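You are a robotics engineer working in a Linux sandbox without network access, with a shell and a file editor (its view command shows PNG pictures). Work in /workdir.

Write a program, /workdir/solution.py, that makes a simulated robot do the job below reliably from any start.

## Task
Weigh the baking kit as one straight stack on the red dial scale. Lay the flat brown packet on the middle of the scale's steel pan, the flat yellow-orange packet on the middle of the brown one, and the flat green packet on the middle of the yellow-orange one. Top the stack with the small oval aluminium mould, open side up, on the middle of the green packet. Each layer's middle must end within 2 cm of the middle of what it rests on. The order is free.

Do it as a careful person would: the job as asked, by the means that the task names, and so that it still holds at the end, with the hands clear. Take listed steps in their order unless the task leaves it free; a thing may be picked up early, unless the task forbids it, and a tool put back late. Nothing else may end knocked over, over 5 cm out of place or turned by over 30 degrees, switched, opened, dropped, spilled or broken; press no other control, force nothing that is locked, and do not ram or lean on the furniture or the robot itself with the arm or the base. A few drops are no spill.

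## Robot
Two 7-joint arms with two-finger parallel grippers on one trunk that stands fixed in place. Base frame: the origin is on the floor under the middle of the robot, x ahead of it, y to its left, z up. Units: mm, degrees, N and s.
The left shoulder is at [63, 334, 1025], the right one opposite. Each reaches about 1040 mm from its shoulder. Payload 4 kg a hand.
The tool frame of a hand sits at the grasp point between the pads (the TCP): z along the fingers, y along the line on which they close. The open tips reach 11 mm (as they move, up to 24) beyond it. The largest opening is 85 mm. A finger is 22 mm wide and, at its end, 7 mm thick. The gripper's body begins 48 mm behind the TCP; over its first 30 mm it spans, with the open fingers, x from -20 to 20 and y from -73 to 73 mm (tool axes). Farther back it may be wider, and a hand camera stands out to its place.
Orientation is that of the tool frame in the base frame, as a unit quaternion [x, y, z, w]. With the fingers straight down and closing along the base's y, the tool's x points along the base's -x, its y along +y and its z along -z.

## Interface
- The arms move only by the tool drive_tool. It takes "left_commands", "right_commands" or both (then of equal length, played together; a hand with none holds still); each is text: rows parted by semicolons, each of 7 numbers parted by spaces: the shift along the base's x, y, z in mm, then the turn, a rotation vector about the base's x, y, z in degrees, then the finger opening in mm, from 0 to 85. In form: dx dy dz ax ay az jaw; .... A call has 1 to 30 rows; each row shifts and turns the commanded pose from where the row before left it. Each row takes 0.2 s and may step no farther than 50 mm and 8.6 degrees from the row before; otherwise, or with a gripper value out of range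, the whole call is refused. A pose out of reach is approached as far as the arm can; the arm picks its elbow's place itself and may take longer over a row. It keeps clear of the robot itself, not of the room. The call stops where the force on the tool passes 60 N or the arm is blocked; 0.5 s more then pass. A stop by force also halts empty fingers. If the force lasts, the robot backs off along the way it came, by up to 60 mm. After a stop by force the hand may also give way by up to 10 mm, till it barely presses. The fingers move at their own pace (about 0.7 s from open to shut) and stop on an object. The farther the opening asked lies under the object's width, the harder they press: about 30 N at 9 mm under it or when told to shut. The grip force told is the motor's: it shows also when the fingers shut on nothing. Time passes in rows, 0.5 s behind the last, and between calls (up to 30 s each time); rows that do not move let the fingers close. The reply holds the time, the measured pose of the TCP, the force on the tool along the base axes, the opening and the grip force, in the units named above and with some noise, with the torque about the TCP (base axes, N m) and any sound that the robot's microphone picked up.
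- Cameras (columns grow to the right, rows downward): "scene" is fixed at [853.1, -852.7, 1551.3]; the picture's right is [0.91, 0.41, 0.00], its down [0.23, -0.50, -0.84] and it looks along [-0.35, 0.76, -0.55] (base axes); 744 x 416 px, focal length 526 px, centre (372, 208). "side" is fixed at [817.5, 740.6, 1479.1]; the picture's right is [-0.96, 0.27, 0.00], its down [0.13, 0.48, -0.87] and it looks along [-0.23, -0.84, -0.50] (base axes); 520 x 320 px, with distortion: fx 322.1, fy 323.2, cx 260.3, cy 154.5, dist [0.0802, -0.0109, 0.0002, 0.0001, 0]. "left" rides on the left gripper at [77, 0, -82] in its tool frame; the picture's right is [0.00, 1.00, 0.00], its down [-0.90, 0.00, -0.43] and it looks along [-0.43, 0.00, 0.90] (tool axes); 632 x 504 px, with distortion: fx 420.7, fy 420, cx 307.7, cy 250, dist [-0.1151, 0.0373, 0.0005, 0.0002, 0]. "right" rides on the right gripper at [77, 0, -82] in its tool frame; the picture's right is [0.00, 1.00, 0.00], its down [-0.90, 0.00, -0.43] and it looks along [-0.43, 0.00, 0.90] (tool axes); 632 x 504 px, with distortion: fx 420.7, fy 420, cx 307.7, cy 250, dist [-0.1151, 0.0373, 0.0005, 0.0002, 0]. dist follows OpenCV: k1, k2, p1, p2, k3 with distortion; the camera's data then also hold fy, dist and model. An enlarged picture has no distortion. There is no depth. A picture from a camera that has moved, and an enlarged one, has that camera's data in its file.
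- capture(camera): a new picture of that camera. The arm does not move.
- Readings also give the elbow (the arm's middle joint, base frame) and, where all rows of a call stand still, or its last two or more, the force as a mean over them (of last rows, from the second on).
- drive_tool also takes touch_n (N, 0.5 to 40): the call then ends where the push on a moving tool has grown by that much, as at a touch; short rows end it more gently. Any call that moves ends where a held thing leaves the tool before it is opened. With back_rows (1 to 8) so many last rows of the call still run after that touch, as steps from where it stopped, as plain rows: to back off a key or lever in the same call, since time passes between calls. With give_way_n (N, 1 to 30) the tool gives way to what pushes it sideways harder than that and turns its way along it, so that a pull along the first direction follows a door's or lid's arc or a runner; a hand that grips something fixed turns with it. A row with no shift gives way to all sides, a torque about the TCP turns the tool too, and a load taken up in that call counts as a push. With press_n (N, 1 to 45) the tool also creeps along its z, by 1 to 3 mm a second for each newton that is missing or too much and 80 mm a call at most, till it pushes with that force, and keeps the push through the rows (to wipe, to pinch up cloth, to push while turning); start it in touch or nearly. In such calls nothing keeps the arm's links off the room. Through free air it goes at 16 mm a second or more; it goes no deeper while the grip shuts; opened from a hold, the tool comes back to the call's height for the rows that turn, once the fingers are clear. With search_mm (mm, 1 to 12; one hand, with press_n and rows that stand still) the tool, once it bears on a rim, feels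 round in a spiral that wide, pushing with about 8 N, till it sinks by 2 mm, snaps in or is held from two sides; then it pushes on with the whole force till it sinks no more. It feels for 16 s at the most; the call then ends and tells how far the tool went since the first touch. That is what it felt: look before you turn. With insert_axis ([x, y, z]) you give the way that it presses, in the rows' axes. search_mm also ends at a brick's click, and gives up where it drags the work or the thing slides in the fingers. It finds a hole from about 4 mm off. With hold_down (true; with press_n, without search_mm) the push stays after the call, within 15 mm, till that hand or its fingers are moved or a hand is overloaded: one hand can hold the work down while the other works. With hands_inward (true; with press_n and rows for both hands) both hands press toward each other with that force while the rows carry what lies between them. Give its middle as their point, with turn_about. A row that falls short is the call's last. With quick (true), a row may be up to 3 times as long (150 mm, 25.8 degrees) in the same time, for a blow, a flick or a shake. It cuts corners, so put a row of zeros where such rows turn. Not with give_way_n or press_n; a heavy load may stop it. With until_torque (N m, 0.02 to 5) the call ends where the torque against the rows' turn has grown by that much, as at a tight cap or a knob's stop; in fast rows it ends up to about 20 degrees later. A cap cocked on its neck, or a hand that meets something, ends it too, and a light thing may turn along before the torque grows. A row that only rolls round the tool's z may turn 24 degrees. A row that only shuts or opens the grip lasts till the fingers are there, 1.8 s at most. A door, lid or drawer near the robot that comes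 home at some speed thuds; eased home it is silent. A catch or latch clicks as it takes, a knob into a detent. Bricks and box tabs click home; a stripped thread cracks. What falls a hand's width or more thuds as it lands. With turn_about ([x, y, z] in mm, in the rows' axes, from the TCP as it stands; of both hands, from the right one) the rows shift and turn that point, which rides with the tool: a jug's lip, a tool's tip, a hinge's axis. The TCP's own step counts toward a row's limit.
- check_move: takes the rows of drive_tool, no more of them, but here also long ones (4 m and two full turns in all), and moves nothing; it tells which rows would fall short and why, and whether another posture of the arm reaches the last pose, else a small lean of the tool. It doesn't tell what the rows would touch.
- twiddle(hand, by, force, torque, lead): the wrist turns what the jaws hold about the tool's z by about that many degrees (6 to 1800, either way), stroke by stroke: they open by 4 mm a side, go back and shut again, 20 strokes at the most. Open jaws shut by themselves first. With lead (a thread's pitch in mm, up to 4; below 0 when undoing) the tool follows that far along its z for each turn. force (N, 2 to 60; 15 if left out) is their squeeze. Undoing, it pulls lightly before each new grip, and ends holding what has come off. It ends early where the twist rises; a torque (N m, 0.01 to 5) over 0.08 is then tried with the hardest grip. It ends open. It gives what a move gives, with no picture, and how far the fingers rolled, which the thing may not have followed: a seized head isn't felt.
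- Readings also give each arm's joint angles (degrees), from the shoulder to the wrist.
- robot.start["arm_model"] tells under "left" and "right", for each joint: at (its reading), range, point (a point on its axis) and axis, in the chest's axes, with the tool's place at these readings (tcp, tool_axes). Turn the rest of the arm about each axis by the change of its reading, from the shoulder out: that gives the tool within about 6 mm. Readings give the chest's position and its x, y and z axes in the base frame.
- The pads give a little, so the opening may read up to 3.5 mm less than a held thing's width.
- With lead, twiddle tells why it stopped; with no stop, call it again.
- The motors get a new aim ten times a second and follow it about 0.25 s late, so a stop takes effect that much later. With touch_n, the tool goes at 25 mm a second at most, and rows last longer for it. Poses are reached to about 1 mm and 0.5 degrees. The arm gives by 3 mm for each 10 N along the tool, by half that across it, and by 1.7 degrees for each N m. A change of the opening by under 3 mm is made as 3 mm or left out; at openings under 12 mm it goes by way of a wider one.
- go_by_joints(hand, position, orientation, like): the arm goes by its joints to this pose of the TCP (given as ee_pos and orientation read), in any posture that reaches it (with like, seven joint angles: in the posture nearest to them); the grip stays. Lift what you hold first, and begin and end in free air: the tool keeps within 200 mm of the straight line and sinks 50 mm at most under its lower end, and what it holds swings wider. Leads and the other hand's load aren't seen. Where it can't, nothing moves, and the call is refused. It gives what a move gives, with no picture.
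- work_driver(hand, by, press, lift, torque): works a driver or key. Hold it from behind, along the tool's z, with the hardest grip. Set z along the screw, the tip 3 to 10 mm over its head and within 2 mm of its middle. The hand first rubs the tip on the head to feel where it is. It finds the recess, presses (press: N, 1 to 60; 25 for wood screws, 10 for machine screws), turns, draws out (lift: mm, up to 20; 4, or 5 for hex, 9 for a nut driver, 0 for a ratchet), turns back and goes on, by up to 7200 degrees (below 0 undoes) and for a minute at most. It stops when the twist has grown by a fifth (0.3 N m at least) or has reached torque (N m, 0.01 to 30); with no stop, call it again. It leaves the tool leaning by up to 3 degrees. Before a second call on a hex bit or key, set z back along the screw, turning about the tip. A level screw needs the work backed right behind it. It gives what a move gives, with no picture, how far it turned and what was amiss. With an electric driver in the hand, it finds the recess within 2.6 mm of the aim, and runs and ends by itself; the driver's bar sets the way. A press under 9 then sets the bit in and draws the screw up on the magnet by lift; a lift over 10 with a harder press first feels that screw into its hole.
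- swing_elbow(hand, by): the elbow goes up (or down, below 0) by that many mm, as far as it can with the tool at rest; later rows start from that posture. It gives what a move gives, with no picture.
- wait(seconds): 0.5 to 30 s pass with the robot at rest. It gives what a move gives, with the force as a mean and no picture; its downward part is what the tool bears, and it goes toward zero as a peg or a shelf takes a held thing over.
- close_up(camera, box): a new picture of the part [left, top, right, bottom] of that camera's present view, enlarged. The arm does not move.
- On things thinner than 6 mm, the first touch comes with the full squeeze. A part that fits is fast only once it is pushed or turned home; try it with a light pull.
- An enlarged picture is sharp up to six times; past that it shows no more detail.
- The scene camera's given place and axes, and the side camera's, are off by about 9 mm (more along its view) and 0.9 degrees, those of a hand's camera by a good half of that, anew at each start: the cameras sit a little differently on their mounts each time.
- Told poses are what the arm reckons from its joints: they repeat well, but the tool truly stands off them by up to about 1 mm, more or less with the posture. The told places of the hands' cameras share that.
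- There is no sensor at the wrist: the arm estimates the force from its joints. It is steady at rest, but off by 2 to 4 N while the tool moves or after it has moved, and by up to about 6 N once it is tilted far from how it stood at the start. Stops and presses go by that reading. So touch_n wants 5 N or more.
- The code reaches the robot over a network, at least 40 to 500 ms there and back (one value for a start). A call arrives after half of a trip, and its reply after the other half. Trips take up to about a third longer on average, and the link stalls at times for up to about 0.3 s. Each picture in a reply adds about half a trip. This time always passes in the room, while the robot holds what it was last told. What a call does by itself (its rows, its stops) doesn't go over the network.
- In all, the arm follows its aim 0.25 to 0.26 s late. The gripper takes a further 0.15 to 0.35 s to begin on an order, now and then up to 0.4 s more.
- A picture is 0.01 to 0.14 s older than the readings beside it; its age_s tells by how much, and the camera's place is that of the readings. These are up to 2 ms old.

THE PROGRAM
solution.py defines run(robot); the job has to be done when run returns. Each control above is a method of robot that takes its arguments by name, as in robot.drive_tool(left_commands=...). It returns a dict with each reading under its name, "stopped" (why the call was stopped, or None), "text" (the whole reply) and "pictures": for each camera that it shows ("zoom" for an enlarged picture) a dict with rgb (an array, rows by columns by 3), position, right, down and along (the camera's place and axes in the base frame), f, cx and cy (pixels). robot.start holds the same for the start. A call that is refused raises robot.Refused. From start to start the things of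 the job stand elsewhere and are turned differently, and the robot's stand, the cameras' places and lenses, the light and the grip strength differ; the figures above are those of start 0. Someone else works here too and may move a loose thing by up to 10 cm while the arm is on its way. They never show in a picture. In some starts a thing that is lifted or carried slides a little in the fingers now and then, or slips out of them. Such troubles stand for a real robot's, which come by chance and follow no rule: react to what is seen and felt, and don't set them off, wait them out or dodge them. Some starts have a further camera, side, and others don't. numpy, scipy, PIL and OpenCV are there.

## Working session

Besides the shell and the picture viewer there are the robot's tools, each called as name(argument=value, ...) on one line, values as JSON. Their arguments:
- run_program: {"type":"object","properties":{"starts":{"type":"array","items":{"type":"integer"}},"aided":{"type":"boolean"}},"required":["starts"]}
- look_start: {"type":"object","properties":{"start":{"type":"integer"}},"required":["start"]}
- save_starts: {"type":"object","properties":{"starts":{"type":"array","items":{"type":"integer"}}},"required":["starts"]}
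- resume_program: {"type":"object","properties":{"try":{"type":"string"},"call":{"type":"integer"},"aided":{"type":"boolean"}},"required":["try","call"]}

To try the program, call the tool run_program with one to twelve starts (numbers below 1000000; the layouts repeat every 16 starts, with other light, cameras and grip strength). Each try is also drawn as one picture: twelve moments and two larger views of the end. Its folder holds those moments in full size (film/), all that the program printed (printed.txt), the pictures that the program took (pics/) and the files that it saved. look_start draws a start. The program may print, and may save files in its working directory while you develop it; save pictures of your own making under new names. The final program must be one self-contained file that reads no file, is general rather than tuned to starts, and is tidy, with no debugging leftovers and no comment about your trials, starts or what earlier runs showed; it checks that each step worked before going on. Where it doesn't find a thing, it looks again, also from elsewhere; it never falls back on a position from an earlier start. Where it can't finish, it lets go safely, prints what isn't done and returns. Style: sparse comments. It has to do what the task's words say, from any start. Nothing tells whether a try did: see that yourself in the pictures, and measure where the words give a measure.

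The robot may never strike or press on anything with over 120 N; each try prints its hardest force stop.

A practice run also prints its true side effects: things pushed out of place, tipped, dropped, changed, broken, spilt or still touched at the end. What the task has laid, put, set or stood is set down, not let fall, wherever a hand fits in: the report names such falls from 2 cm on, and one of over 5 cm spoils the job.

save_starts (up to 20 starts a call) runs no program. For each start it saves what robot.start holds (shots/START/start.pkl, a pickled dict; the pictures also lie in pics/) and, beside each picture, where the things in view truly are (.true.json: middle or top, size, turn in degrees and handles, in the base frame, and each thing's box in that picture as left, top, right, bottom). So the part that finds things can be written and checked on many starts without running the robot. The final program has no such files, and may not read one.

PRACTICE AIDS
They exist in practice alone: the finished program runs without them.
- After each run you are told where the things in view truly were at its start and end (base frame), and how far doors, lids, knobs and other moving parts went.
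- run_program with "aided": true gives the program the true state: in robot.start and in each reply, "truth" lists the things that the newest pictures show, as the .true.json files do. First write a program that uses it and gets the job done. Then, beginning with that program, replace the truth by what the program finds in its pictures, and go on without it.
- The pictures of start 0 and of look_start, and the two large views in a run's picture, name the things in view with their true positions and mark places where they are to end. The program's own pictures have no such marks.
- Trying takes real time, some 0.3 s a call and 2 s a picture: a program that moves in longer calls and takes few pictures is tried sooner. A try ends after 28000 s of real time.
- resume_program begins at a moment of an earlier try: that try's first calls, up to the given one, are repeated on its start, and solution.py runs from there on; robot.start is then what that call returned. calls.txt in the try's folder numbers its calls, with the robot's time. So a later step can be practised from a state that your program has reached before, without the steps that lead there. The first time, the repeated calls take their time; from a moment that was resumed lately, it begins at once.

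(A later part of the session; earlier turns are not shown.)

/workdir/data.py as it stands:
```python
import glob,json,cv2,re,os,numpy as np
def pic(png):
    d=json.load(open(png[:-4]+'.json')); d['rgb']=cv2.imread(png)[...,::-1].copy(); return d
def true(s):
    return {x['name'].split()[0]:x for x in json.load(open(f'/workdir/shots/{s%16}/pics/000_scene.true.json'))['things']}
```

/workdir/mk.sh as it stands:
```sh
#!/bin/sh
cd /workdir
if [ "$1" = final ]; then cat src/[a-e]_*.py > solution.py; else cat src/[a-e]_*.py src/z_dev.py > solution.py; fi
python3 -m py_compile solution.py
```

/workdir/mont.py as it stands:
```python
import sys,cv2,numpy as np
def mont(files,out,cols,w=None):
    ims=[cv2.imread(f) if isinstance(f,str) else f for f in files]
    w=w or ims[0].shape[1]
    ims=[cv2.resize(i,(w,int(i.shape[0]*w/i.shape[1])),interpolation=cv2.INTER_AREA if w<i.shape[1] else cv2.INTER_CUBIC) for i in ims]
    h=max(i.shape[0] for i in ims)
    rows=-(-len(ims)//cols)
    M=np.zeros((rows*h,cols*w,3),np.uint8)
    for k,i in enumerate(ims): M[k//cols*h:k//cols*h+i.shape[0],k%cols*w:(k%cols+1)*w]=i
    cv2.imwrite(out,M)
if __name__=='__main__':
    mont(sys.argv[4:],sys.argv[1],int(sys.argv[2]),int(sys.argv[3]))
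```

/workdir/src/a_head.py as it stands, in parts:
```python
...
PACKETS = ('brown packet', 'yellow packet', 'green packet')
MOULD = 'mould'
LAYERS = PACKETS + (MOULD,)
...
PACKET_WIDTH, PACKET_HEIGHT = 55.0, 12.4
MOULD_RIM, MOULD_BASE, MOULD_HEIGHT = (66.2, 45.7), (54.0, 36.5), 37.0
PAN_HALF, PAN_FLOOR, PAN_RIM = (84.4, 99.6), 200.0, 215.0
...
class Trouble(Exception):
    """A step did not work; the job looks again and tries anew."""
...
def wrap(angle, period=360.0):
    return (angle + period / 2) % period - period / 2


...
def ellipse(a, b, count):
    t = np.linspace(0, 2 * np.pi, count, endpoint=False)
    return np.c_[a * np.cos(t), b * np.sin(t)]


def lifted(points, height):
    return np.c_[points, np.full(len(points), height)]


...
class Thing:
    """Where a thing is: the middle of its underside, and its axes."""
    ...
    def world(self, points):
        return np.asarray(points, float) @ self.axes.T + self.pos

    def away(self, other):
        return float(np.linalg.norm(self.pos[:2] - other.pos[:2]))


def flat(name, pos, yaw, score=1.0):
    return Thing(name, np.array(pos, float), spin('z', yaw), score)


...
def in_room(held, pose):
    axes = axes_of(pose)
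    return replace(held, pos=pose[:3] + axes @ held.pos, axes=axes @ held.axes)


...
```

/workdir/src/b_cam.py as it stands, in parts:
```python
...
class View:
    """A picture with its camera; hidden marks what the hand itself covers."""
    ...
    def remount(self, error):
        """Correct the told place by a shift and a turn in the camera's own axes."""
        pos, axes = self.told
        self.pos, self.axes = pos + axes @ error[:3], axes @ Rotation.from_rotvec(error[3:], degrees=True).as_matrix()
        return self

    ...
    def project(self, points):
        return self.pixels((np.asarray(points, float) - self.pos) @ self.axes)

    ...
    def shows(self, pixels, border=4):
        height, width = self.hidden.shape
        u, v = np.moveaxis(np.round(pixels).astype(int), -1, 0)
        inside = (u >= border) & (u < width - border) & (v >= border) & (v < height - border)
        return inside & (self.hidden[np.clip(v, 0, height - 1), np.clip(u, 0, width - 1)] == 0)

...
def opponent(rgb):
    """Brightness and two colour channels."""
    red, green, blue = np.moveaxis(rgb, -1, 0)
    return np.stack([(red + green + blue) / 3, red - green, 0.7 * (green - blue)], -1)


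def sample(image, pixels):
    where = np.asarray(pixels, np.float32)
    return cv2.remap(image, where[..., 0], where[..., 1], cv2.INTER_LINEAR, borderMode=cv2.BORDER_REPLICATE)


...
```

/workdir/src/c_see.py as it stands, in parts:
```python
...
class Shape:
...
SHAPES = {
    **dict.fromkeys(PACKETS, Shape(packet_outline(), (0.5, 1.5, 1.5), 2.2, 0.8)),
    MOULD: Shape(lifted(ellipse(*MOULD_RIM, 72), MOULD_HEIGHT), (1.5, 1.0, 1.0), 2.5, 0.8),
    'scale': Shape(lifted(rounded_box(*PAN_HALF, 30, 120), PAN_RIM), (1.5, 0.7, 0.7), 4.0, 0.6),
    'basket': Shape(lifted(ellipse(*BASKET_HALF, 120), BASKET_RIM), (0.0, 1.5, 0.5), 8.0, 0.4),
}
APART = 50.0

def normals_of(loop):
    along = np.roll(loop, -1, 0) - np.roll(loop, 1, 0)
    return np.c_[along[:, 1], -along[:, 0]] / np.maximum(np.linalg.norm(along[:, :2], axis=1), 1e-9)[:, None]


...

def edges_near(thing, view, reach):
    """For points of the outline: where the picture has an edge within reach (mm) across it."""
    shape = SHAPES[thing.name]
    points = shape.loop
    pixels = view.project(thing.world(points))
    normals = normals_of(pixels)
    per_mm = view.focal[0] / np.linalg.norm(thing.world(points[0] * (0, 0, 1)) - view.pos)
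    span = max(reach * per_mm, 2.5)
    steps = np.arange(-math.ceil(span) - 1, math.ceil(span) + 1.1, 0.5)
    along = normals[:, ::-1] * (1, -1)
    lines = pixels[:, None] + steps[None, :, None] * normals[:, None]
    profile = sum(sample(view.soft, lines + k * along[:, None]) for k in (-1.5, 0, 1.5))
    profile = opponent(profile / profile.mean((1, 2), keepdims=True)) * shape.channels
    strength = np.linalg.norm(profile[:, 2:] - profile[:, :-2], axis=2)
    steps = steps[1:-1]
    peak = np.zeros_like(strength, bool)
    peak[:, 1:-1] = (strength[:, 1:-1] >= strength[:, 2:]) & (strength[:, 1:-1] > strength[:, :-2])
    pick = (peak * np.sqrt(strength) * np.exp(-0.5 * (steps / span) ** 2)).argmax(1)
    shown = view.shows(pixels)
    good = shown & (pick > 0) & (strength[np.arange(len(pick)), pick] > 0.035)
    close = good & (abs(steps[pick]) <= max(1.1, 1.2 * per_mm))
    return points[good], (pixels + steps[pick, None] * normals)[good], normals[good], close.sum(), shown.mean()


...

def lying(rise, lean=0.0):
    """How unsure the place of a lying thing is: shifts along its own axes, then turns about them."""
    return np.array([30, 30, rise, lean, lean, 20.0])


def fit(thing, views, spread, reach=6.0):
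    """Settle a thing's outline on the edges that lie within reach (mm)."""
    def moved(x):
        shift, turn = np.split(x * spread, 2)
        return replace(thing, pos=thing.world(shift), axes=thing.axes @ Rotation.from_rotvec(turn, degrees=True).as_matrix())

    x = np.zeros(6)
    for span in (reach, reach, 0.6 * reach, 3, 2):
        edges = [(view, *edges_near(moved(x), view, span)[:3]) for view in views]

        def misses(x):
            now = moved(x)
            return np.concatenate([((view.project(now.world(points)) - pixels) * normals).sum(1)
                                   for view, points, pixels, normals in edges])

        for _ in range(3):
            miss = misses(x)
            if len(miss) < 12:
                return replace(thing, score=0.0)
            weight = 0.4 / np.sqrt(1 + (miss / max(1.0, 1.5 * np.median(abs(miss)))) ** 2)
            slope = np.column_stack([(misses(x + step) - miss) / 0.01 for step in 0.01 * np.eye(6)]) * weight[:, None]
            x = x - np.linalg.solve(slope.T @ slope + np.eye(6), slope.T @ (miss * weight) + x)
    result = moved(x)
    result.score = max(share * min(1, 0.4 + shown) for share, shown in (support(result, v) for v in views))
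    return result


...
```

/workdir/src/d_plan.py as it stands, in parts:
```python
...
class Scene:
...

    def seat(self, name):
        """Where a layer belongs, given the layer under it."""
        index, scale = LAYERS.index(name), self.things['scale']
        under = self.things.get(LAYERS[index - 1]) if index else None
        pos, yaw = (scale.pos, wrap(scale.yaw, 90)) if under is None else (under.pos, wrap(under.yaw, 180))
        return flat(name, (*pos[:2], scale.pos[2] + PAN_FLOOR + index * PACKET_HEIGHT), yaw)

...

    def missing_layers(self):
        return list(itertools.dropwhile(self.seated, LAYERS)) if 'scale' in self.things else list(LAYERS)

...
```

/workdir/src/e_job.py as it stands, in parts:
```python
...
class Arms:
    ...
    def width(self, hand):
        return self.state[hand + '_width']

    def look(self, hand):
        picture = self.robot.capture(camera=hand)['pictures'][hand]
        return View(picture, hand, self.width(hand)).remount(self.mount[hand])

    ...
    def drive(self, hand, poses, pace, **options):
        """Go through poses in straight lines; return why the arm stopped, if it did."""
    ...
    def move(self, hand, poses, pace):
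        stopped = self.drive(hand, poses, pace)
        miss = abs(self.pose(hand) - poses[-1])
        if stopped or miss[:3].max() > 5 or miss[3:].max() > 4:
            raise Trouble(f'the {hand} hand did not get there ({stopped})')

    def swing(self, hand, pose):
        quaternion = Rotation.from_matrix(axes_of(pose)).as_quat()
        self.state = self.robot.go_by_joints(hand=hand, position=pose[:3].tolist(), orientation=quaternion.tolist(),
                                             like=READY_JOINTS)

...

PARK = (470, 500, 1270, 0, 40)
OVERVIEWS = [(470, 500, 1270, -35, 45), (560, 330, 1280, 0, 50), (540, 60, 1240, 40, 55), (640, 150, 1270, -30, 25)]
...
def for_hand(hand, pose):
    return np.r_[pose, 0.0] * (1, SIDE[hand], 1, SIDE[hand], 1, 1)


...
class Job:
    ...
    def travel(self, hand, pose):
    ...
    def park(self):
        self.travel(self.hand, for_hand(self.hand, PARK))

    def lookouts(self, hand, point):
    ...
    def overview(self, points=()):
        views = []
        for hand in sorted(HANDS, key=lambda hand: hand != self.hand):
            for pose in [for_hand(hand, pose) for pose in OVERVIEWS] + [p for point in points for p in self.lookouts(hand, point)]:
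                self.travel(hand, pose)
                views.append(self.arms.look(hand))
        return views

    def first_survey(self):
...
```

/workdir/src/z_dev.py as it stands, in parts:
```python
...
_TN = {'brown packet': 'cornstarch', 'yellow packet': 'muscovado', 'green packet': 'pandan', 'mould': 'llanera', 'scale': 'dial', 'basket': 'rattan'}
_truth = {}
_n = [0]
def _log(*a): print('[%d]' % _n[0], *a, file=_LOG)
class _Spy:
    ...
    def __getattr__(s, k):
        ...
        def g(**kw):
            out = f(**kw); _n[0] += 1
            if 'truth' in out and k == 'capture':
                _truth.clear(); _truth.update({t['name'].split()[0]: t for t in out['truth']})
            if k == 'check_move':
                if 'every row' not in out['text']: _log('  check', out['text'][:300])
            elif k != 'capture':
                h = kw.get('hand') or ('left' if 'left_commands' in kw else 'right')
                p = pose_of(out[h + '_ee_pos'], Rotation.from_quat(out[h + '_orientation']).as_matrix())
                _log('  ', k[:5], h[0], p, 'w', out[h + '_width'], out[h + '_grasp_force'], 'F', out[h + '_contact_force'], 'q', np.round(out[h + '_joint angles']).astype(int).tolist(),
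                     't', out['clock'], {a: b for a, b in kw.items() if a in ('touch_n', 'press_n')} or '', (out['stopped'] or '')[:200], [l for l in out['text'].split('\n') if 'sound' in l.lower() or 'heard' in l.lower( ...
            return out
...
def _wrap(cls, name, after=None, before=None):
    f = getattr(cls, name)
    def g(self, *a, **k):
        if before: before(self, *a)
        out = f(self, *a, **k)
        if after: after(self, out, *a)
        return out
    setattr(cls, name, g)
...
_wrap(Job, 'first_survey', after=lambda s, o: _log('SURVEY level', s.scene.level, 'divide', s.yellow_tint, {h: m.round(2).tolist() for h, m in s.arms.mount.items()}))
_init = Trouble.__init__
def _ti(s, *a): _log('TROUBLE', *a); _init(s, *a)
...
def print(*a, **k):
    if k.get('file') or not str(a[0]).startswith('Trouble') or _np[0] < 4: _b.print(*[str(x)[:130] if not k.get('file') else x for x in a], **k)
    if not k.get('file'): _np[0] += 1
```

View /workdir/v/a.png

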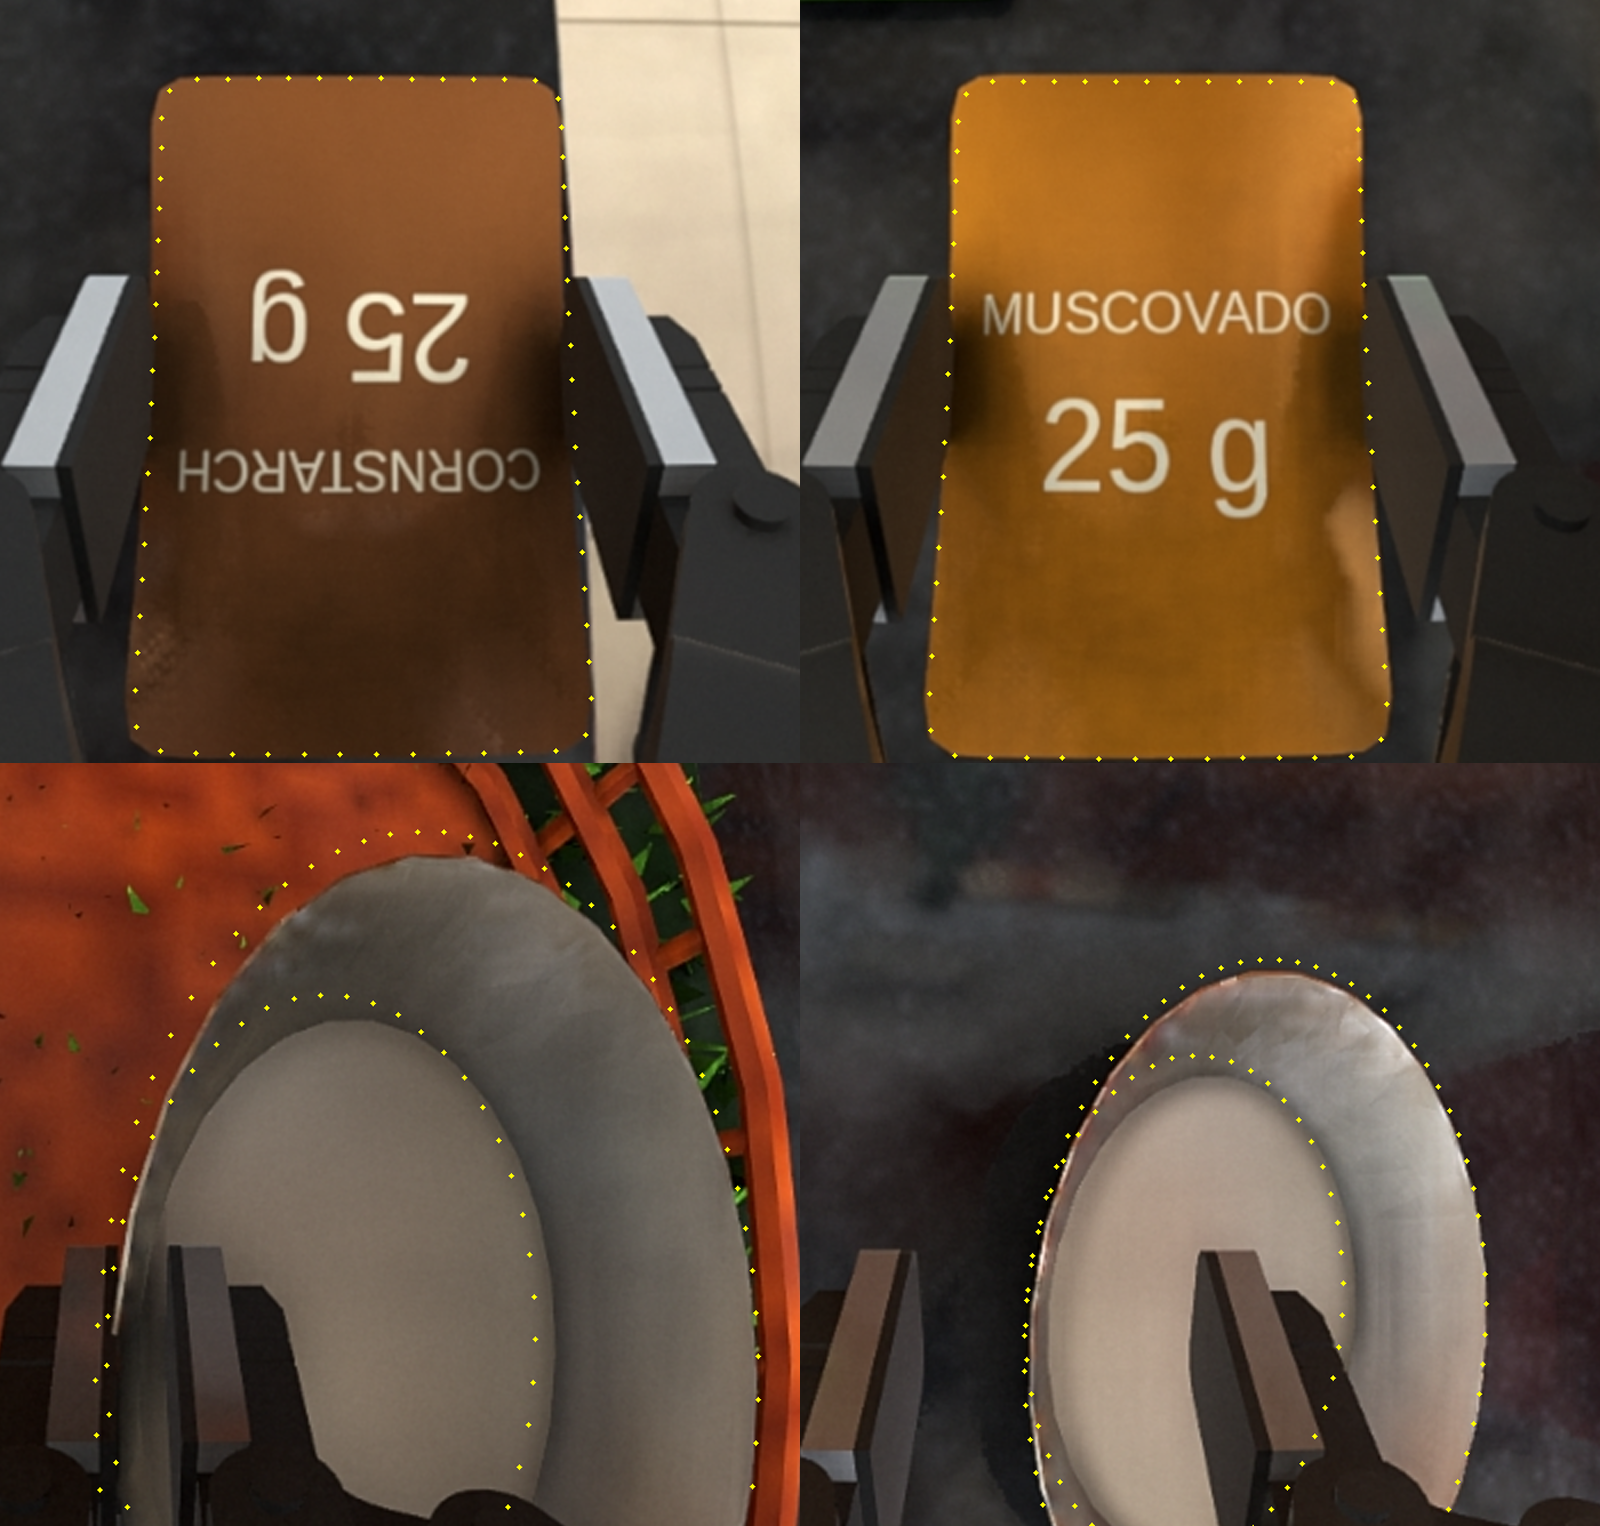

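```bash
cd /workdir && python3 - <<'E'
s=open('src/c_see.py').read()
a=s.index('def edges_near'); b=s.index('def lying')
s=s[:a]+'''def in_sight(thing, view, points):
    """Which points a view shows; those down in the mould only through its opening."""
    shown = view.shows(view.project(thing.world(points)))
    if points is MOULD_FLOOR:
        toward = (view.pos - thing.pos) @ thing.axes - points
        at_rim = points + toward * (MOULD_HEIGHT - points[:, 2:]) / toward[:, 2:]
        shown &= np.linalg.norm(at_rim[:, :2] / MOULD_RIM, axis=1) < 0.9
    return shown


def edges_near(thing, view, points, reach):
    """For points of a loop: where the picture has an edge within reach (mm) across it."""
    pixels = view.project(thing.world(points))
    normals = normals_of(pixels)
    per_mm = view.focal[0] / np.linalg.norm(thing.world(points[0] * (0, 0, 1)) - view.pos)
    span = max(reach * per_mm, 2.5)
    steps = np.arange(-math.ceil(span) - 1, math.ceil(span) + 1.1, 0.5)
    along = normals[:, ::-1] * (1, -1)
    lines = pixels[:, None] + steps[None, :, None] * normals[:, None]
    profile = sum(sample(view.soft, lines + k * along[:, None]) for k in (-1.5, 0, 1.5))
    profile = opponent(profile / profile.mean((1, 2), keepdims=True)) * SHAPES[thing.name].channels
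    strength = np.linalg.norm(profile[:, 2:] - profile[:, :-2], axis=2)
    steps = steps[1:-1]
    peak = np.zeros_like(strength, bool)
    peak[:, 1:-1] = (strength[:, 1:-1] >= strength[:, 2:]) & (strength[:, 1:-1] > strength[:, :-2])
    pick = (peak * np.sqrt(strength) * np.exp(-0.5 * (steps / span) ** 2)).argmax(1)
    shown = in_sight(thing, view, points)
    good = shown & (pick > 0) & (strength[np.arange(len(pick)), pick] > 0.035)
    close = good & (abs(steps[pick]) <= max(1.1, 1.2 * per_mm))
    return points[good], (pixels + steps[pick, None] * normals)[good], normals[good], close.mean(), shown.mean()


def support(thing, view):
    """The share of the outline in sight that a view confirms, less if little is in sight."""
    *_, close, shown = edges_near(thing, view, SHAPES[thing.name].loop, 3)
    return close / max(shown, 0.3) * min(1, 0.5 + shown)


'''+s[b:]
s=s.replace('''    x = np.zeros(6)
    for span in (reach, reach, 0.6 * reach, 3, 2):
        edges = [(view, *edges_near(moved(x), view, span)[:3]) for view in views]
''','''    x, loops = np.zeros(6), [SHAPES[thing.name].loop] + [MOULD_FLOOR] * (thing.name == MOULD)
    for span in (reach, reach, 0.6 * reach, 3, 2):
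        edges = [(view, *edges_near(moved(x), view, loop, span)[:3]) for view in views for loop in loops]
''')
s=s.replace('''    result = moved(x)
    result.score = max(share * min(1, 0.4 + shown) for share, shown in (support(result, v) for v in views))
    return result''','''    return replace(moved(x), score=max(support(moved(x), view) for view in views))''')
s=s.replace('APART = 50.0','MOULD_FLOOR = lifted(ellipse(53.5, 36.5, 60), 1.0)\nAPART = 50.0')
open('src/c_see.py','w').write(s)

s=open('src/d_plan.py').read()
a=s.index('    def seat(self'); b=s.index('    def missing_layers')
s=s[:a]+'''    def under(self, name):
        return self.things.get(('scale', *LAYERS)[LAYERS.index(name)], self.things['scale'])

    def seat(self, name):
        """Where a layer is to go: on the one under it, and toward the middle of the pan."""
        scale, under = self.things['scale'], self.under(name)
        middle = (under.pos + scale.pos)[:2] / 2 if under.away(scale) < 12 else under.pos[:2]
        height = self.level + PAN_FLOOR + LAYERS.index(name) * PACKET_HEIGHT
        return flat(name, (*middle, height), wrap(under.yaw, 90 if under is scale else 180))

    def seated(self, name):
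        thing = self.things.get(name)
        return (thing is not None and thing.away(self.under(name)) < 12 and thing.lean < 12
                and abs(thing.pos[2] - self.seat(name).pos[2]) < 14)

'''+s[b:]
open('src/d_plan.py','w').write(s)

s=open('src/e_job.py').read()
s=s.replace('''        stopped = self.drive(hand, poses, pace)
        miss = abs(self.pose(hand) - poses[-1])
        if stopped or miss[:3].max() > 5 or miss[3:].max() > 4:
            raise Trouble(f'the {hand} hand did not get there ({stopped})')
''','''        for way in (poses, poses[-1:]):
            stopped = self.drive(hand, way, pace)
            miss = abs(self.pose(hand) - poses[-1]).max()
            if stopped or miss > 15:
                break
            if miss < 4:
                return
        raise Trouble(f'the {hand} hand did not get there: {stopped or "it fell short"}')
''')
s=s.replace('''        self.travel(self.hand, for_hand(self.hand, PARK))
''','''        """Take the hand out of the way, in a posture with the upper arm leaning forward."""
        self.travel(self.hand, for_hand(self.hand, PARK))
        if self.arms.state[self.hand + '_joint angles'][1] < 0:
            self.arms.swing(self.hand, for_hand(self.hand, PARK))
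''')
s=s.replace('PARK = (470, 500, 1270, 0, 40)','PARK = (600, 470, 1240, 0, 22)')
s=s.replace('''                views.append(self.arms.look(hand))
        return views''','''                views.append(self.arms.look(hand))
        self.park()
        return views''')
open('src/e_job.py','w').write(s)
s=open('src/z_dev.py').read()
s=s.replace("            if k == 'check_move':","            if k == 'capture': _cap[0] += 1\n            if k == 'check_move':").replace('_n = [0]\n','_n = [0]; _cap = [0]; _looks = []\n')
s=s.replace("_init = Trouble","""def _keep(s, kind, t):
    _looks.append(dict(kind=kind, cap=_cap[0], hand=s.hand, width=s.arms.width(s.hand), mount=s.arms.mount[s.hand], name=t.name, pos=t.pos, axes=t.axes,
                       pose=s.arms.pose(s.hand), truth=_truth.get(_TN[t.name])))
    _pickle.dump(_looks, open('looks.pkl', 'wb'))
_wrap(Job, 'relocate', after=lambda s, o, n, v: _keep(s, 'held-view' if s.held else 'free', s.things[n]))
_wrap(Job, 'check_hold', after=lambda s, o: _keep(s, 'held', in_room(s.held, s.arms.pose(s.hand))))
_init = Trouble""")
open('src/z_dev.py','w').write(s)
E
./mk.sh
```

```text
(no output)
```

run_program(starts=[33,34,35,36], aided=true)

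```text
start 33: the program ran to its end; ended at 238 s after 144 calls; force stops 0; side effects: none; picture: runs/010_start33/film.png
truly, at the start (base frame, mm): cornstarch packet middle [628.0, -191.0, 886.0], turned 0.0 degrees; dial scale pan top [810.0, -200.0, 1080.0], turned -90.0 degrees; muscovado packet middle [542.0, -146.0, 886.0], turned 0.0 degrees; pandan packet middle [740.0, 70.0, 886.0], turned 0.0 degrees; llanera mould middle [740.0, 374.0, 916.0], turned 0.0 degrees
truly, at the end (base frame, mm): cornstarch packet middle [809.0, -198.0, 1086.0], turned -90.0 degrees; dial scale pan top [810.0, -200.0, 1079.0], turned -90.0 degrees; muscovado packet middle [810.0, -198.0, 1098.0], turned -90.0 degrees; pandan packet middle [810.0, -198.0, 1110.0], turned -91.0 degrees; llanera mould middle [801.0, -201.0, 1135.0], turned -8.0 degrees; rattan basket middle [740.0, 374.0, 933.0], turned -6.0 degrees; scale pan middle [810.0, -200.0, 1079.0], slid to 1.2 (shut -3.0, open 24.0); turf mat middle [750.0, 624.0, 886.0], turned 0.0 degrees; wooden kitchen sign middle [896.0, 659.0, 1083.0], turned -10.0 degrees; dial scale middle [807.0, -200.0, 962.0], turned -90.0 degrees
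truly, parts that move: scale pan slides from -3 (shut) to 24 (open) mm: -0 at the start, -0 to 3.9 on the way, 1.2 at the end
Done: the packets and the mould are stacked on the scale.

start 34: the program ran to its end; ended at 269 s after 152 calls; force stops 0; side effects: none; picture: runs/010_start34/film.png
truly, at the start (base frame, mm): cornstarch packet middle [662.0, -149.0, 886.0], turned 0.0 degrees; dial scale pan top [810.0, -250.0, 1080.0], turned -90.0 degrees; muscovado packet middle [504.0, -124.0, 886.0], turned 0.0 degrees; pandan packet middle [539.0, 96.0, 886.0], turned 0.0 degrees; llanera mould middle [740.0, 357.0, 916.0], turned 0.0 degrees
truly, at the end (base frame, mm): cornstarch packet middle [812.0, -249.0, 1086.0], turned -90.0 degrees; dial scale pan top [810.0, -250.0, 1079.0], turned -90.0 degrees; muscovado packet middle [814.0, -249.0, 1098.0], turned -89.0 degrees; pandan packet middle [812.0, -249.0, 1110.0], turned -90.0 degrees; llanera mould middle [805.0, -253.0, 1135.0], turned -3.0 degrees; scale pan middle [810.0, -250.0, 1079.0], slid to 1.2 (shut -3.0, open 24.0); rattan basket middle [740.0, 357.0, 933.0], turned -6.0 degrees; wooden kitchen sign middle [896.0, 642.0, 1083.0], turned -10.0 degrees; turf mat middle [750.0, 607.0, 886.0], turned 0.0 degrees; dial scale middle [807.0, -250.0, 962.0], turned -90.0 degrees; ribbed canister middle [675.0, 837.0, 1004.0], turned 0.0 degrees
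truly, parts that move: scale pan slides from -3 (shut) to 24 (open) mm: -0 at the start, -0 to 4.6 on the way, 1.2 at the end
Done: the packets and the mould are stacked on the scale.

start 35: the program ran to its end; ended at 216 s after 121 calls; force stops 0; side effects: none; picture: runs/010_start35/film.png
truly, at the start (base frame, mm): cornstarch packet middle [836.0, -374.0, 886.0], turned 0.0 degrees; dial scale pan top [810.0, -200.0, 1080.0], turned -90.0 degrees; muscovado packet middle [561.0, -103.0, 886.0], turned 0.0 degrees; pandan packet middle [645.0, 36.0, 886.0], turned 0.0 degrees; llanera mould middle [789.0, 280.0, 916.0], turned 0.0 degrees; scale pan middle [810.0, -200.0, 1081.0], slid to -0.0 (shut -3.0, open 24.0)
truly, at the end (base frame, mm): cornstarch packet middle [811.0, -199.0, 1086.0], turned 90.0 degrees; dial scale pan top [810.0, -200.0, 1079.0], turned -90.0 degrees; muscovado packet middle [811.0, -198.0, 1099.0], turned -91.0 degrees; pandan packet middle [812.0, -198.0, 1111.0], turned -91.0 degrees; llanera mould middle [762.0, 30.0, 898.0], turned 17.0 degrees; scale pan middle [810.0, -200.0, 1080.0], slid to 0.8 (shut -3.0, open 24.0); ribbed canister middle [724.0, 760.0, 1004.0], turned 0.0 degrees; turf mat middle [799.0, 530.0, 886.0], turned 0.0 degrees; wooden kitchen sign middle [945.0, 565.0, 1083.0], turned -10.0 degrees; rattan basket middle [789.0, 280.0, 933.0], turned -6.0 degrees; dial scale middle [807.0, -200.0, 962.0], turned -90.0 degrees; ribbed canister middle [829.0, 760.0, 1004.0], turned 0.0 degrees
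truly, parts that move: scale pan slides from -3 (shut) to 24 (open) mm: -0 at the start, -0 to 4.1 on the way, 0.8 at the end
Trouble: no hand can get at the mould
Trouble: no hand can get at the mould
Trouble: no hand can get at the mould
Trouble: no hand can get at the mould
Not done: mould

start 36: the program ran to its end; ended at 221 s after 198 calls; force stops 0; side effects: none; picture: runs/010_start36/film.png
truly, at the start (base frame, mm): cornstarch packet middle [607.0, -307.0, 886.0], turned 0.0 degrees; dial scale pan top [810.0, -250.0, 1080.0], turned -90.0 degrees; muscovado packet middle [636.0, -196.0, 886.0], turned 0.0 degrees; pandan packet middle [839.0, 79.0, 886.0], turned 0.0 degrees; llanera mould middle [740.0, 308.0, 916.0], turned 0.0 degrees
truly, at the end (base frame, mm): cornstarch packet middle [809.0, -251.0, 1087.0], turned 90.0 degrees; dial scale pan top [810.0, -250.0, 1079.0], turned -90.0 degrees; muscovado packet middle [810.0, -250.0, 1099.0], turned -90.0 degrees; pandan packet middle [839.0, 79.0, 886.0], turned 0.0 degrees; llanera mould middle [740.0, 308.0, 916.0], turned 0.0 degrees; scale pan middle [810.0, -250.0, 1080.0], slid to 0.5 (shut -3.0, open 24.0); wooden kitchen sign middle [896.0, 593.0, 1083.0], turned -10.0 degrees; rattan basket middle [740.0, 308.0, 933.0], turned -6.0 degrees; turf mat middle [750.0, 558.0, 886.0], turned 0.0 degrees; ribbed canister middle [675.0, 788.0, 1004.0], turned 0.0 degrees; dial scale middle [807.0, -250.0, 962.0], turned -90.0 degrees; ribbed canister middle [780.0, 788.0, 1004.0], turned 0.0 degrees
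truly, parts that move: scale pan slides from -3 (shut) to 24 (open) mm: -0 at the start, -0 to 3.5 on the way, 0.5 at the end
Not done: green packet, mould
```

```bash
cd /workdir; ls runs
```

```text
003_start6
004_start0
005_start0
006_start16
007_start1
007_start10
007_start12
007_start15
007_start3
007_start4
007_start6
007_start8
008_start32
009_start32
010_start33
010_start34
010_start35
010_start36
```

```bash
cd /workdir; echo ==33; grep -a 'SURVEY\|go_by\|mould\|TROUBLE' runs/010_start33/log.txt | cut -c1-170; tail -22 runs/010_start33/log.txt | grep -a drive | cut -c1-120; echo ==35;  grep -a 'SURVEY\|mould\|TROUBLE' runs/010_start35/log.txt | cut -c1-170 | head -14; echo == 36; grep -a 'SURVEY\|green\|TROUBLE' runs/010_start36/log.txt | cut -c1-190 | head -14
```

```text
==33
[1]    go_by l [ 470.2  500.  1269.8  -35.    45.1   -0.1] w 85.3 0.1 F [-0.6, -0.3, 2.5] q [75, -36, 75, 74, 6, 80, 44] t 6.2   
[2]    go_by r [ 469.6 -500.5 1269.8   35.    45.    -0. ] w 85.3 0.0 F [0.8, 1.9, -0.2] q [75, -37, 74, 74, 7, 80, 43] t 15.9   
[26] NOTE mould [739.4 376.7 898.8] yaw -0.5 lean 1.6 s1.00 ERR [-0.9  2.2  1.3] yaw -0.5 truetilt 0 tint 44
[26] SURVEY level 881.026321480126 divide 58.14796769618988 {'right': [4.97, 1.74, 1.22, -0.45, 0.16, -0.01], 'left': [0.23, -0.12, 4.72, 0.3, -0.06, 0.6]}
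[98] PLAN ('mould', True) shift left c84 [ -4.9 -41.8  36.3   0.   28.   14. ] 36.0 -0.4860967921330591 (array([762.,  28., 880.]), -45.00000000000001)
[103] NOTE mould [739.  375.4 897.7] yaw 0.9 lean 2.3 s1.00 ERR [-0.8  0.7  0.2] yaw 0.9 truetilt 0 tint 44
[103] RELOC mould True tint 47.79212951660156 [40.0, 0.19, 0.3, 1.0]
[108] HELD mould [738.6 378.7 949.3] yaw 8.8 lean 6.4 s0.98 ERR [ 1.4  3.7 -3.3] yaw 6.8 truetilt 1 local [-18.6 -34.5  45.9]
[111] HELD mould [762.8  27.9 919.5] yaw -43.6 lean 1.6 s0.98 ERR [ 5.  -1.6 -5. ] yaw 8.4 truetilt 7 local [-18.1 -34.2  47.8]
[113] HELD mould [761.9  28.4 893. ] yaw -44.8 lean 0.2 s0.98 ERR [ 5.  -1.6 -4.5] yaw 8.2 truetilt 9 local [-18.  -34.5  47.4]
[114] NOTE mould [762.6  28.  882.4] yaw -44.6 lean 0.0 s1.00 ERR [  5.6  -2.  -15.1] yaw 8.4 truetilt 9 tint 0
[117] NOTE mould [758.6  31.1 879.7] yaw -57.7 lean 2.7 s1.00 ERR [-0.8  1.3  0.2] yaw 1.3 truetilt 0 tint 0
[117] RELOC mould True tint 49.55877351760864 [42.5, 0.18, 0.53, 0.99]
[117] PLAN ('mould', True) stack right c39 [ -8.2 -41.7  35.8   0.   35.   14. ] 36.0 -57.69900810160971 None
[122] NOTE mould [757.4  30.4 878.2] yaw -58.6 lean 0.7 s1.00 ERR [-1.7  1.2 -1.3] yaw 0.4 truetilt 0 tint 0
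[122] RELOC mould True tint 58.809381544589996 [55.0, 0.1, 0.49, 1.0]
[127] HELD mould [762.1  30.2 927.5] yaw -51.9 lean 4.7 s0.93 ERR [ 3.7 -1.3 -6.1] yaw 4.1 truetilt 1 local [-22.2 -34.4  49.3]
[130] HELD mould [ 695.9 -114.5 1225.4] yaw 1.3 lean 2.6 s0.93 ERR [ 6.8  5.3 -7.1] yaw 5.3 truetilt 6 local [-21.7 -35.5  51.8]
[133] HELD mould [ 810.3 -197.3 1156.5] yaw 0.4 lean 0.9 s0.89 ERR [ 7.6  4.8 -7. ] yaw 5.4 truetilt 8 local [-23.4 -35.3  52.5]
[135] HELD mould [ 810.4 -195.8 1130.9] yaw -0.3 lean 0.3 s0.96 ERR [ 8.5  5.3 -6.6] yaw 5.7 truetilt 8 local [-22.  -36.3  52.8]
[136] NOTE mould [ 809.8 -197.  1111.4] yaw -0.4 lean 0.0 s1.00 ERR [  7.8   4.  -26.1] yaw 5.6 truetilt 8 tint 0
[139] NOTE mould [ 800.2 -198.4 1116.8] yaw -7.2 lean 1.8 s0.93 ERR [-0.8  2.   0.3] yaw 0.8 truetilt 0 tint 0
[139] RELOC mould True tint 49.14918398857117 [42.86, 0.16, 0.35, 1.0]
[142] NOTE mould [ 800.7 -198.6 1116.4] yaw -5.3 lean 0.6 s0.90 ERR [-0.1  2.4 -0.1] yaw 2.7 truetilt 0 tint 0
[142] RELOC mould True tint 57.670500218868256 [53.33, 0.11, 0.33, 1.0]
[132]    drive r [ 788.1 -239.5 1204.2   -7.    41.1   10.4] w 7.1 42.9 F [-0.4, 0.2, -0.2] q [8, 31, 1, 50, 2, 57, -19]
[134]    drive r [ 785.5 -238.3 1177.3   -7.8   42.    10.5] w 7.1 42.5 F [-0.5, 2.0, -0.5] q [10, 29, 2, 59, 3, 49, -21
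[136]    drive r [ 784.3 -240.1 1157.    -7.8   42.5   11.4] w 7.1 42.4 F [0.3, 0.7, 2.8] q [9, 29, 2, 64, 2, 44, -21] t
[137]    drive r [ 785.1 -238.9 1155.2   -7.8   42.2   10.9] w 36.0 0.0 F [1.1, 0.5, -0.6] q [9, 29, 2, 63, 2, 45, -21] 
[138]    drive r [ 782.7 -251.3 1210.4   -7.7   42.4   11.4] w 36.0 0.0 F [1.7, 1.0, -0.3] q [7, 29, 1, 54, 1, 54, -19] 
[141]    drive r [ 671.8 -222.1 1325.    10.4   45.2   -0.1] w 85.3 0.0 F [0.3, 0.9, -1.2] q [7, 15, -4, 54, 2, 66, 0] t
[144]    drive r [ 599.8 -468.5 1240.5    0.2   22.     0.1] w 85.3 0.0 F [-0.8, 0.4, -0.4] q [-17, 21, 2, 48, -8, 90, 1
==35
[26] NOTE mould [788.6 281.9 894.5] yaw -0.3 lean 0.6 s1.00 ERR [-0.6  2.  -3. ] yaw -0.3 truetilt 0 tint 47
[26] SURVEY level 880.2742656363838 divide 58.491955041885376 {'right': [3.14, 1.59, 5.33, -0.9, 0.21, 0.42], 'left': [-0.11, 0.28, -6.5, -0.24, 0.1, 0.27]}
[100] PLAN ('mould', True) shift left c96 [ -1.1  41.8  36.3   0.   20.  -14. ] 36.0 -0.2993868638490077 (array([762. ,  28. , 880.5]), 0.0)
[105] NOTE mould [788.4 280.3 893.6] yaw 1.9 lean 1.5 s1.00 ERR [-1.1  0.3 -3.9] yaw 1.9 truetilt 0 tint 47
[105] RELOC mould True tint 53.333221673965454 [48.89, 0.11, 0.48, 1.0]
[110] HELD mould [788.4 276.5 942.9] yaw -5.6 lean 7.1 s1.00 ERR [ 0.3 -3.2 -9.7] yaw -8.6 truetilt 1 local [-15.7  33.9  48.4]
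[113] HELD mould [762.4  28.2 919.5] yaw -1.7 lean 1.6 s1.00 ERR [  1.9  -2.9 -10. ] yaw -9.7 truetilt 8 local [-16.   34.7  49.1]
[115] HELD mould [761.5  27.2 894.1] yaw -0.0 lean 0.4 s1.00 ERR [  2.6  -3.6 -10.4] yaw -9.0 truetilt 9 local [-16.   34.5  49.8]
[116] NOTE mould [762.5  27.8 877.1] yaw -0.2 lean 0.0 s1.00 ERR [  3.5  -3.2 -27.4] yaw -9.2 truetilt 9 tint 0
[119] NOTE mould [760.2  27.5 872. ] yaw 12.5 lean 6.7 s1.00 ERR [-0.3 -0.9 -7.6] yaw -4.5 truetilt 0 tint 58
[119] RELOC mould True tint 52.41167378425598 [48.0, 0.11, 0.53, 1.0]
[119] TROUBLE no hand can get at the mould
[119] TROUBLE no hand can get at the mould
[119] TROUBLE no hand can get at the mould
== 36
[26] NOTE green packet [838.4  81.4 877.3] yaw -89.9 lean 0.0 s1.00 ERR [-0.6  2.4 -2.7] yaw 0.1 truetilt 0 tint 114
[26] SURVEY level 879.3998811543096 divide 66.12195444107056 {'right': [-2.96, -0.55, 4.34, -0.23, -0.17, -0.31], 'left': [-1.59, 1.72, -4.77, 0.55, -0.7, -0.2]}
[68] PLAN ('green packet', True) drag left c64 [  2.1  -7.8  37.8 105.   42.    0. ] 26.0 -89.90161960107902 (array([638.4,  81.4, 879.8]), -89.90161960107902)
[73] RELOC green packet False tint None [93.33, 0.58, 0.43, 0.46]
[73] >> find_again ['green packet']
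[76] NOTE green packet [836.6  80.2 878.8] yaw -89.8 lean 0.3 s1.00 ERR [-2.3  1.2 -1.2] yaw 0.2 truetilt 0 tint 0
[76] RELOC green packet True tint 115.33565425872803 [92.57, 0.57, 0.48, 0.92]
[76] PLAN ('green packet', True) drag left c64 [  2.1  -7.8  37.8 105.   42.    0. ] 26.0 -89.78195034834198 (array([636.6,  80.2, 879.8]), -89.78195034834198)
[79] RELOC green packet False tint 115.96701622009277 [92.17, 0.59, 0.45, 0.51]
[79] >> find_again ['green packet']
[82] NOTE green packet [836.9  80.3 878.9] yaw -89.9 lean 0.2 s1.00 ERR [-2.1  1.2 -1.1] yaw 0.1 truetilt 0 tint 0
[82] RELOC green packet True tint 113.38024377822876 [90.64, 0.57, 0.49, 0.92]
[82] PLAN ('green packet', True) drag left c64 [  2.1  -7.8  37.8 105.   42.    0. ] 26.0 -89.89968000194759 (array([636.9,  80.3, 879.8]), -89.89968000194759)
[85] RELOC green packet False tint None [92.81, 0.6, 0.42, 0.36]
```

```bash
cd /workdir; grep -a 'NOTE.*packet' runs/010_start36/log.txt | head -3 | cut -c1-140; grep -a 'RELOC.*packet' runs/010_start3[3456]/log.txt | awk '{print $1,$3,$7}' | sed 's/runs.010_start//; s/.log.txt.*\]//' | awk '{k=$1" "$2; s[k]=s[k]" "int($3)} END{for(k in s)print k,s[k]}' | sort; grep -ah ' w 5[45]' runs/010_start3[3456]/log.txt | sed 's/.* w //' | awk '{print $1,int($2)}' | uniq | tr '\n' ';' | cut -c1-400
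cat > looks.py <<'E'
import pickle,glob,sys,time
exec(''.join(open(f'/workdir/src/{n}.py').read() for n in ('a_head','b_cam','c_see')))
from data import pic
np.set_printoptions(precision=1,suppress=True,linewidth=200)
def looks(pattern,keep=lambda l:True):
    for d in sorted(glob.glob(f'/workdir/runs/{pattern}')):
        try: L=pickle.load(open(d+'/looks.pkl','rb'))
        except FileNotFoundError: continue
        P=[f for f in sorted(glob.glob(d+'/pics/*.png')) if not f.split('/')[-1].startswith('000')]
        for l in L:
            if not keep(l): continue
            l['file']=P[l['cap']-1]; l['view']=View(pic(l['file']),l['hand'],l['width']).remount(l['mount'])
            l['thing']=Thing(l['name'],l['pos'],l['axes']); T=l['truth']
            if T and T.get('centre') and l['name'] in LAYERS:
                yaw=(T.get('yaw') or 0)+90*(l['name'] in PACKETS); yaw=l['thing'].yaw+wrap(yaw-l['thing'].yaw,180)
                l['true']=flat(l['name'],np.array(T['centre'])-(0,0,6 if l['name'] in PACKETS else 18.5),yaw); l['tilt']=T.get('tilt') or 0
            else: l['true']=None
            yield l
E
cat > t_floor.py <<'E'
from looks import *
from mont import mont
import looks as LK
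ims=[]
for l in looks('010_start3[345]',lambda l:l['name']==MOULD):
    if l['true'] is None or l['tilt']>1: continue
    v=l['view']; keep=LK.MOULD_FLOOR; LK.MOULD_FLOOR=SHAPES[MOULD].loop.copy(); t=fit(l['true'],[v],lying(.3)); LK.MOULD_FLOOR=keep
    im=cv2.resize(v.rgb[...,::-1],None,fx=2,fy=2,interpolation=cv2.INTER_CUBIC)
    for lp in (SHAPES[MOULD].loop,keep):
        for p in v.project(t.world(lp)): cv2.circle(im,tuple(np.round(p*2+.5).astype(int).tolist()),2,(0,255,255),-1)
    px=v.project(t.world(SHAPES[MOULD].loop))*2; c=px.mean(0); r=int(np.ptp(px,axis=0).max()/2+20)
    ims.append(cv2.resize(cv2.getRectSubPix(im,(2*r,2*r),tuple(c.tolist())),(470,470))); print(l['file'][-25:],l['kind'],t.pos-l['true'].pos,round(t.yaw-l['true'].yaw,1))
mont(ims[:12],'v/a.png',4,470)
E
python3 t_floor.py
```

```text
[26] NOTE brown packet [ 607.  -306.3  879.4] yaw -89.8 lean 0.0 s1.00 ERR [-0.   0.7 -0.6] yaw 0.2 truetilt 0 tint 62
[26] NOTE yellow packet [ 636.2 -194.9  877.9] yaw -90.0 lean 0.0 s1.00 ERR [ 0.2  1.1 -2.1] yaw 0.0 truetilt 0 tint 70
[26] NOTE green packet [838.4  81.4 877.3] yaw -89.9 lean 0.0 s1.00 ERR [-0.6  2.4 -2.7] yaw 0.1 truetilt 0 tint 114
33 brown  50 49 49
33 green  115 117 118 119 119
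33 yellow  65 64 65
34 brown  50 49 49
34 green  115 114 115
34 yellow  64 63 65
35 brown  48 49 49 49 50
35 green  117 117
35 yellow  65 64 65
36 brown  62 61 60
36 green  0 115 115 113 0 114 116 115 0 114 0 113 0 115 0 115 0 114 0 115 0 114 118 114 0 115 0 114 116 114 118 114 115 115 0 114 0 114 117 114 0 113
36 yellow  71 70
55.2 24;55.2 25;55.2 24;55.2 25;55.2 24;55.2 25;55.2 24;55.2 25;55.1 25;55.1 24;55.1 25;55.1 24;55.1 25;55.1 24;55.1 25;55.2 19;55.2 20;55.2 19;55.2 20;55.2 19;55.2 20;55.2 19;55.2 20;55.2 19;55.2 20;55.0 22;
start33/pics/124_left.png free [-0.4 -0.1  0.1] 1.4
start33/pics/129_left.png held [-0.9  1.1  0. ] 0.4
start33/pics/140_left.png free [-1.3  0.5  0.1] 1.3
tart33/pics/146_right.png free [-2.4  1.4 -0.1] -0.8
tart33/pics/151_right.png held [-3.5 -0.7 -0.1] 3.3
tart33/pics/164_right.png free [-0.8  1.2 -0. ] 0.3
tart33/pics/168_right.png free [-0.4  2.3 -0. ] 1.6
start34/pics/117_left.png free [-0.5 -0.4 -0.1] -1.5
start34/pics/122_left.png held [-1.7 -2.1 -0. ] -0.6
start34/pics/133_left.png free [-0.3  0.4 -0.1] -1.2
start34/pics/136_left.png free [-0.3  0.6 -0.1] -1.5
start34/pics/142_left.png held [-3.5 -0.2 -0. ] 4.1
start34/pics/152_left.png free [-0.1  0.1 -0. ] -0.9
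tart34/pics/158_right.png free [ 1.7 -1.7  0. ] 2.8
tart34/pics/177_right.png free [ 0.7 -0.5  0. ] 1.6
tart34/pics/180_right.png free [1.  0.2 0.1] 0.5
start35/pics/129_left.png free [-2.   1.1 -0. ] 3.0
start35/pics/134_left.png held [-2.2 -0.  -0. ] 5.1
start35/pics/144_left.png free [-2.1  0.8 -0.1] 2.6
```

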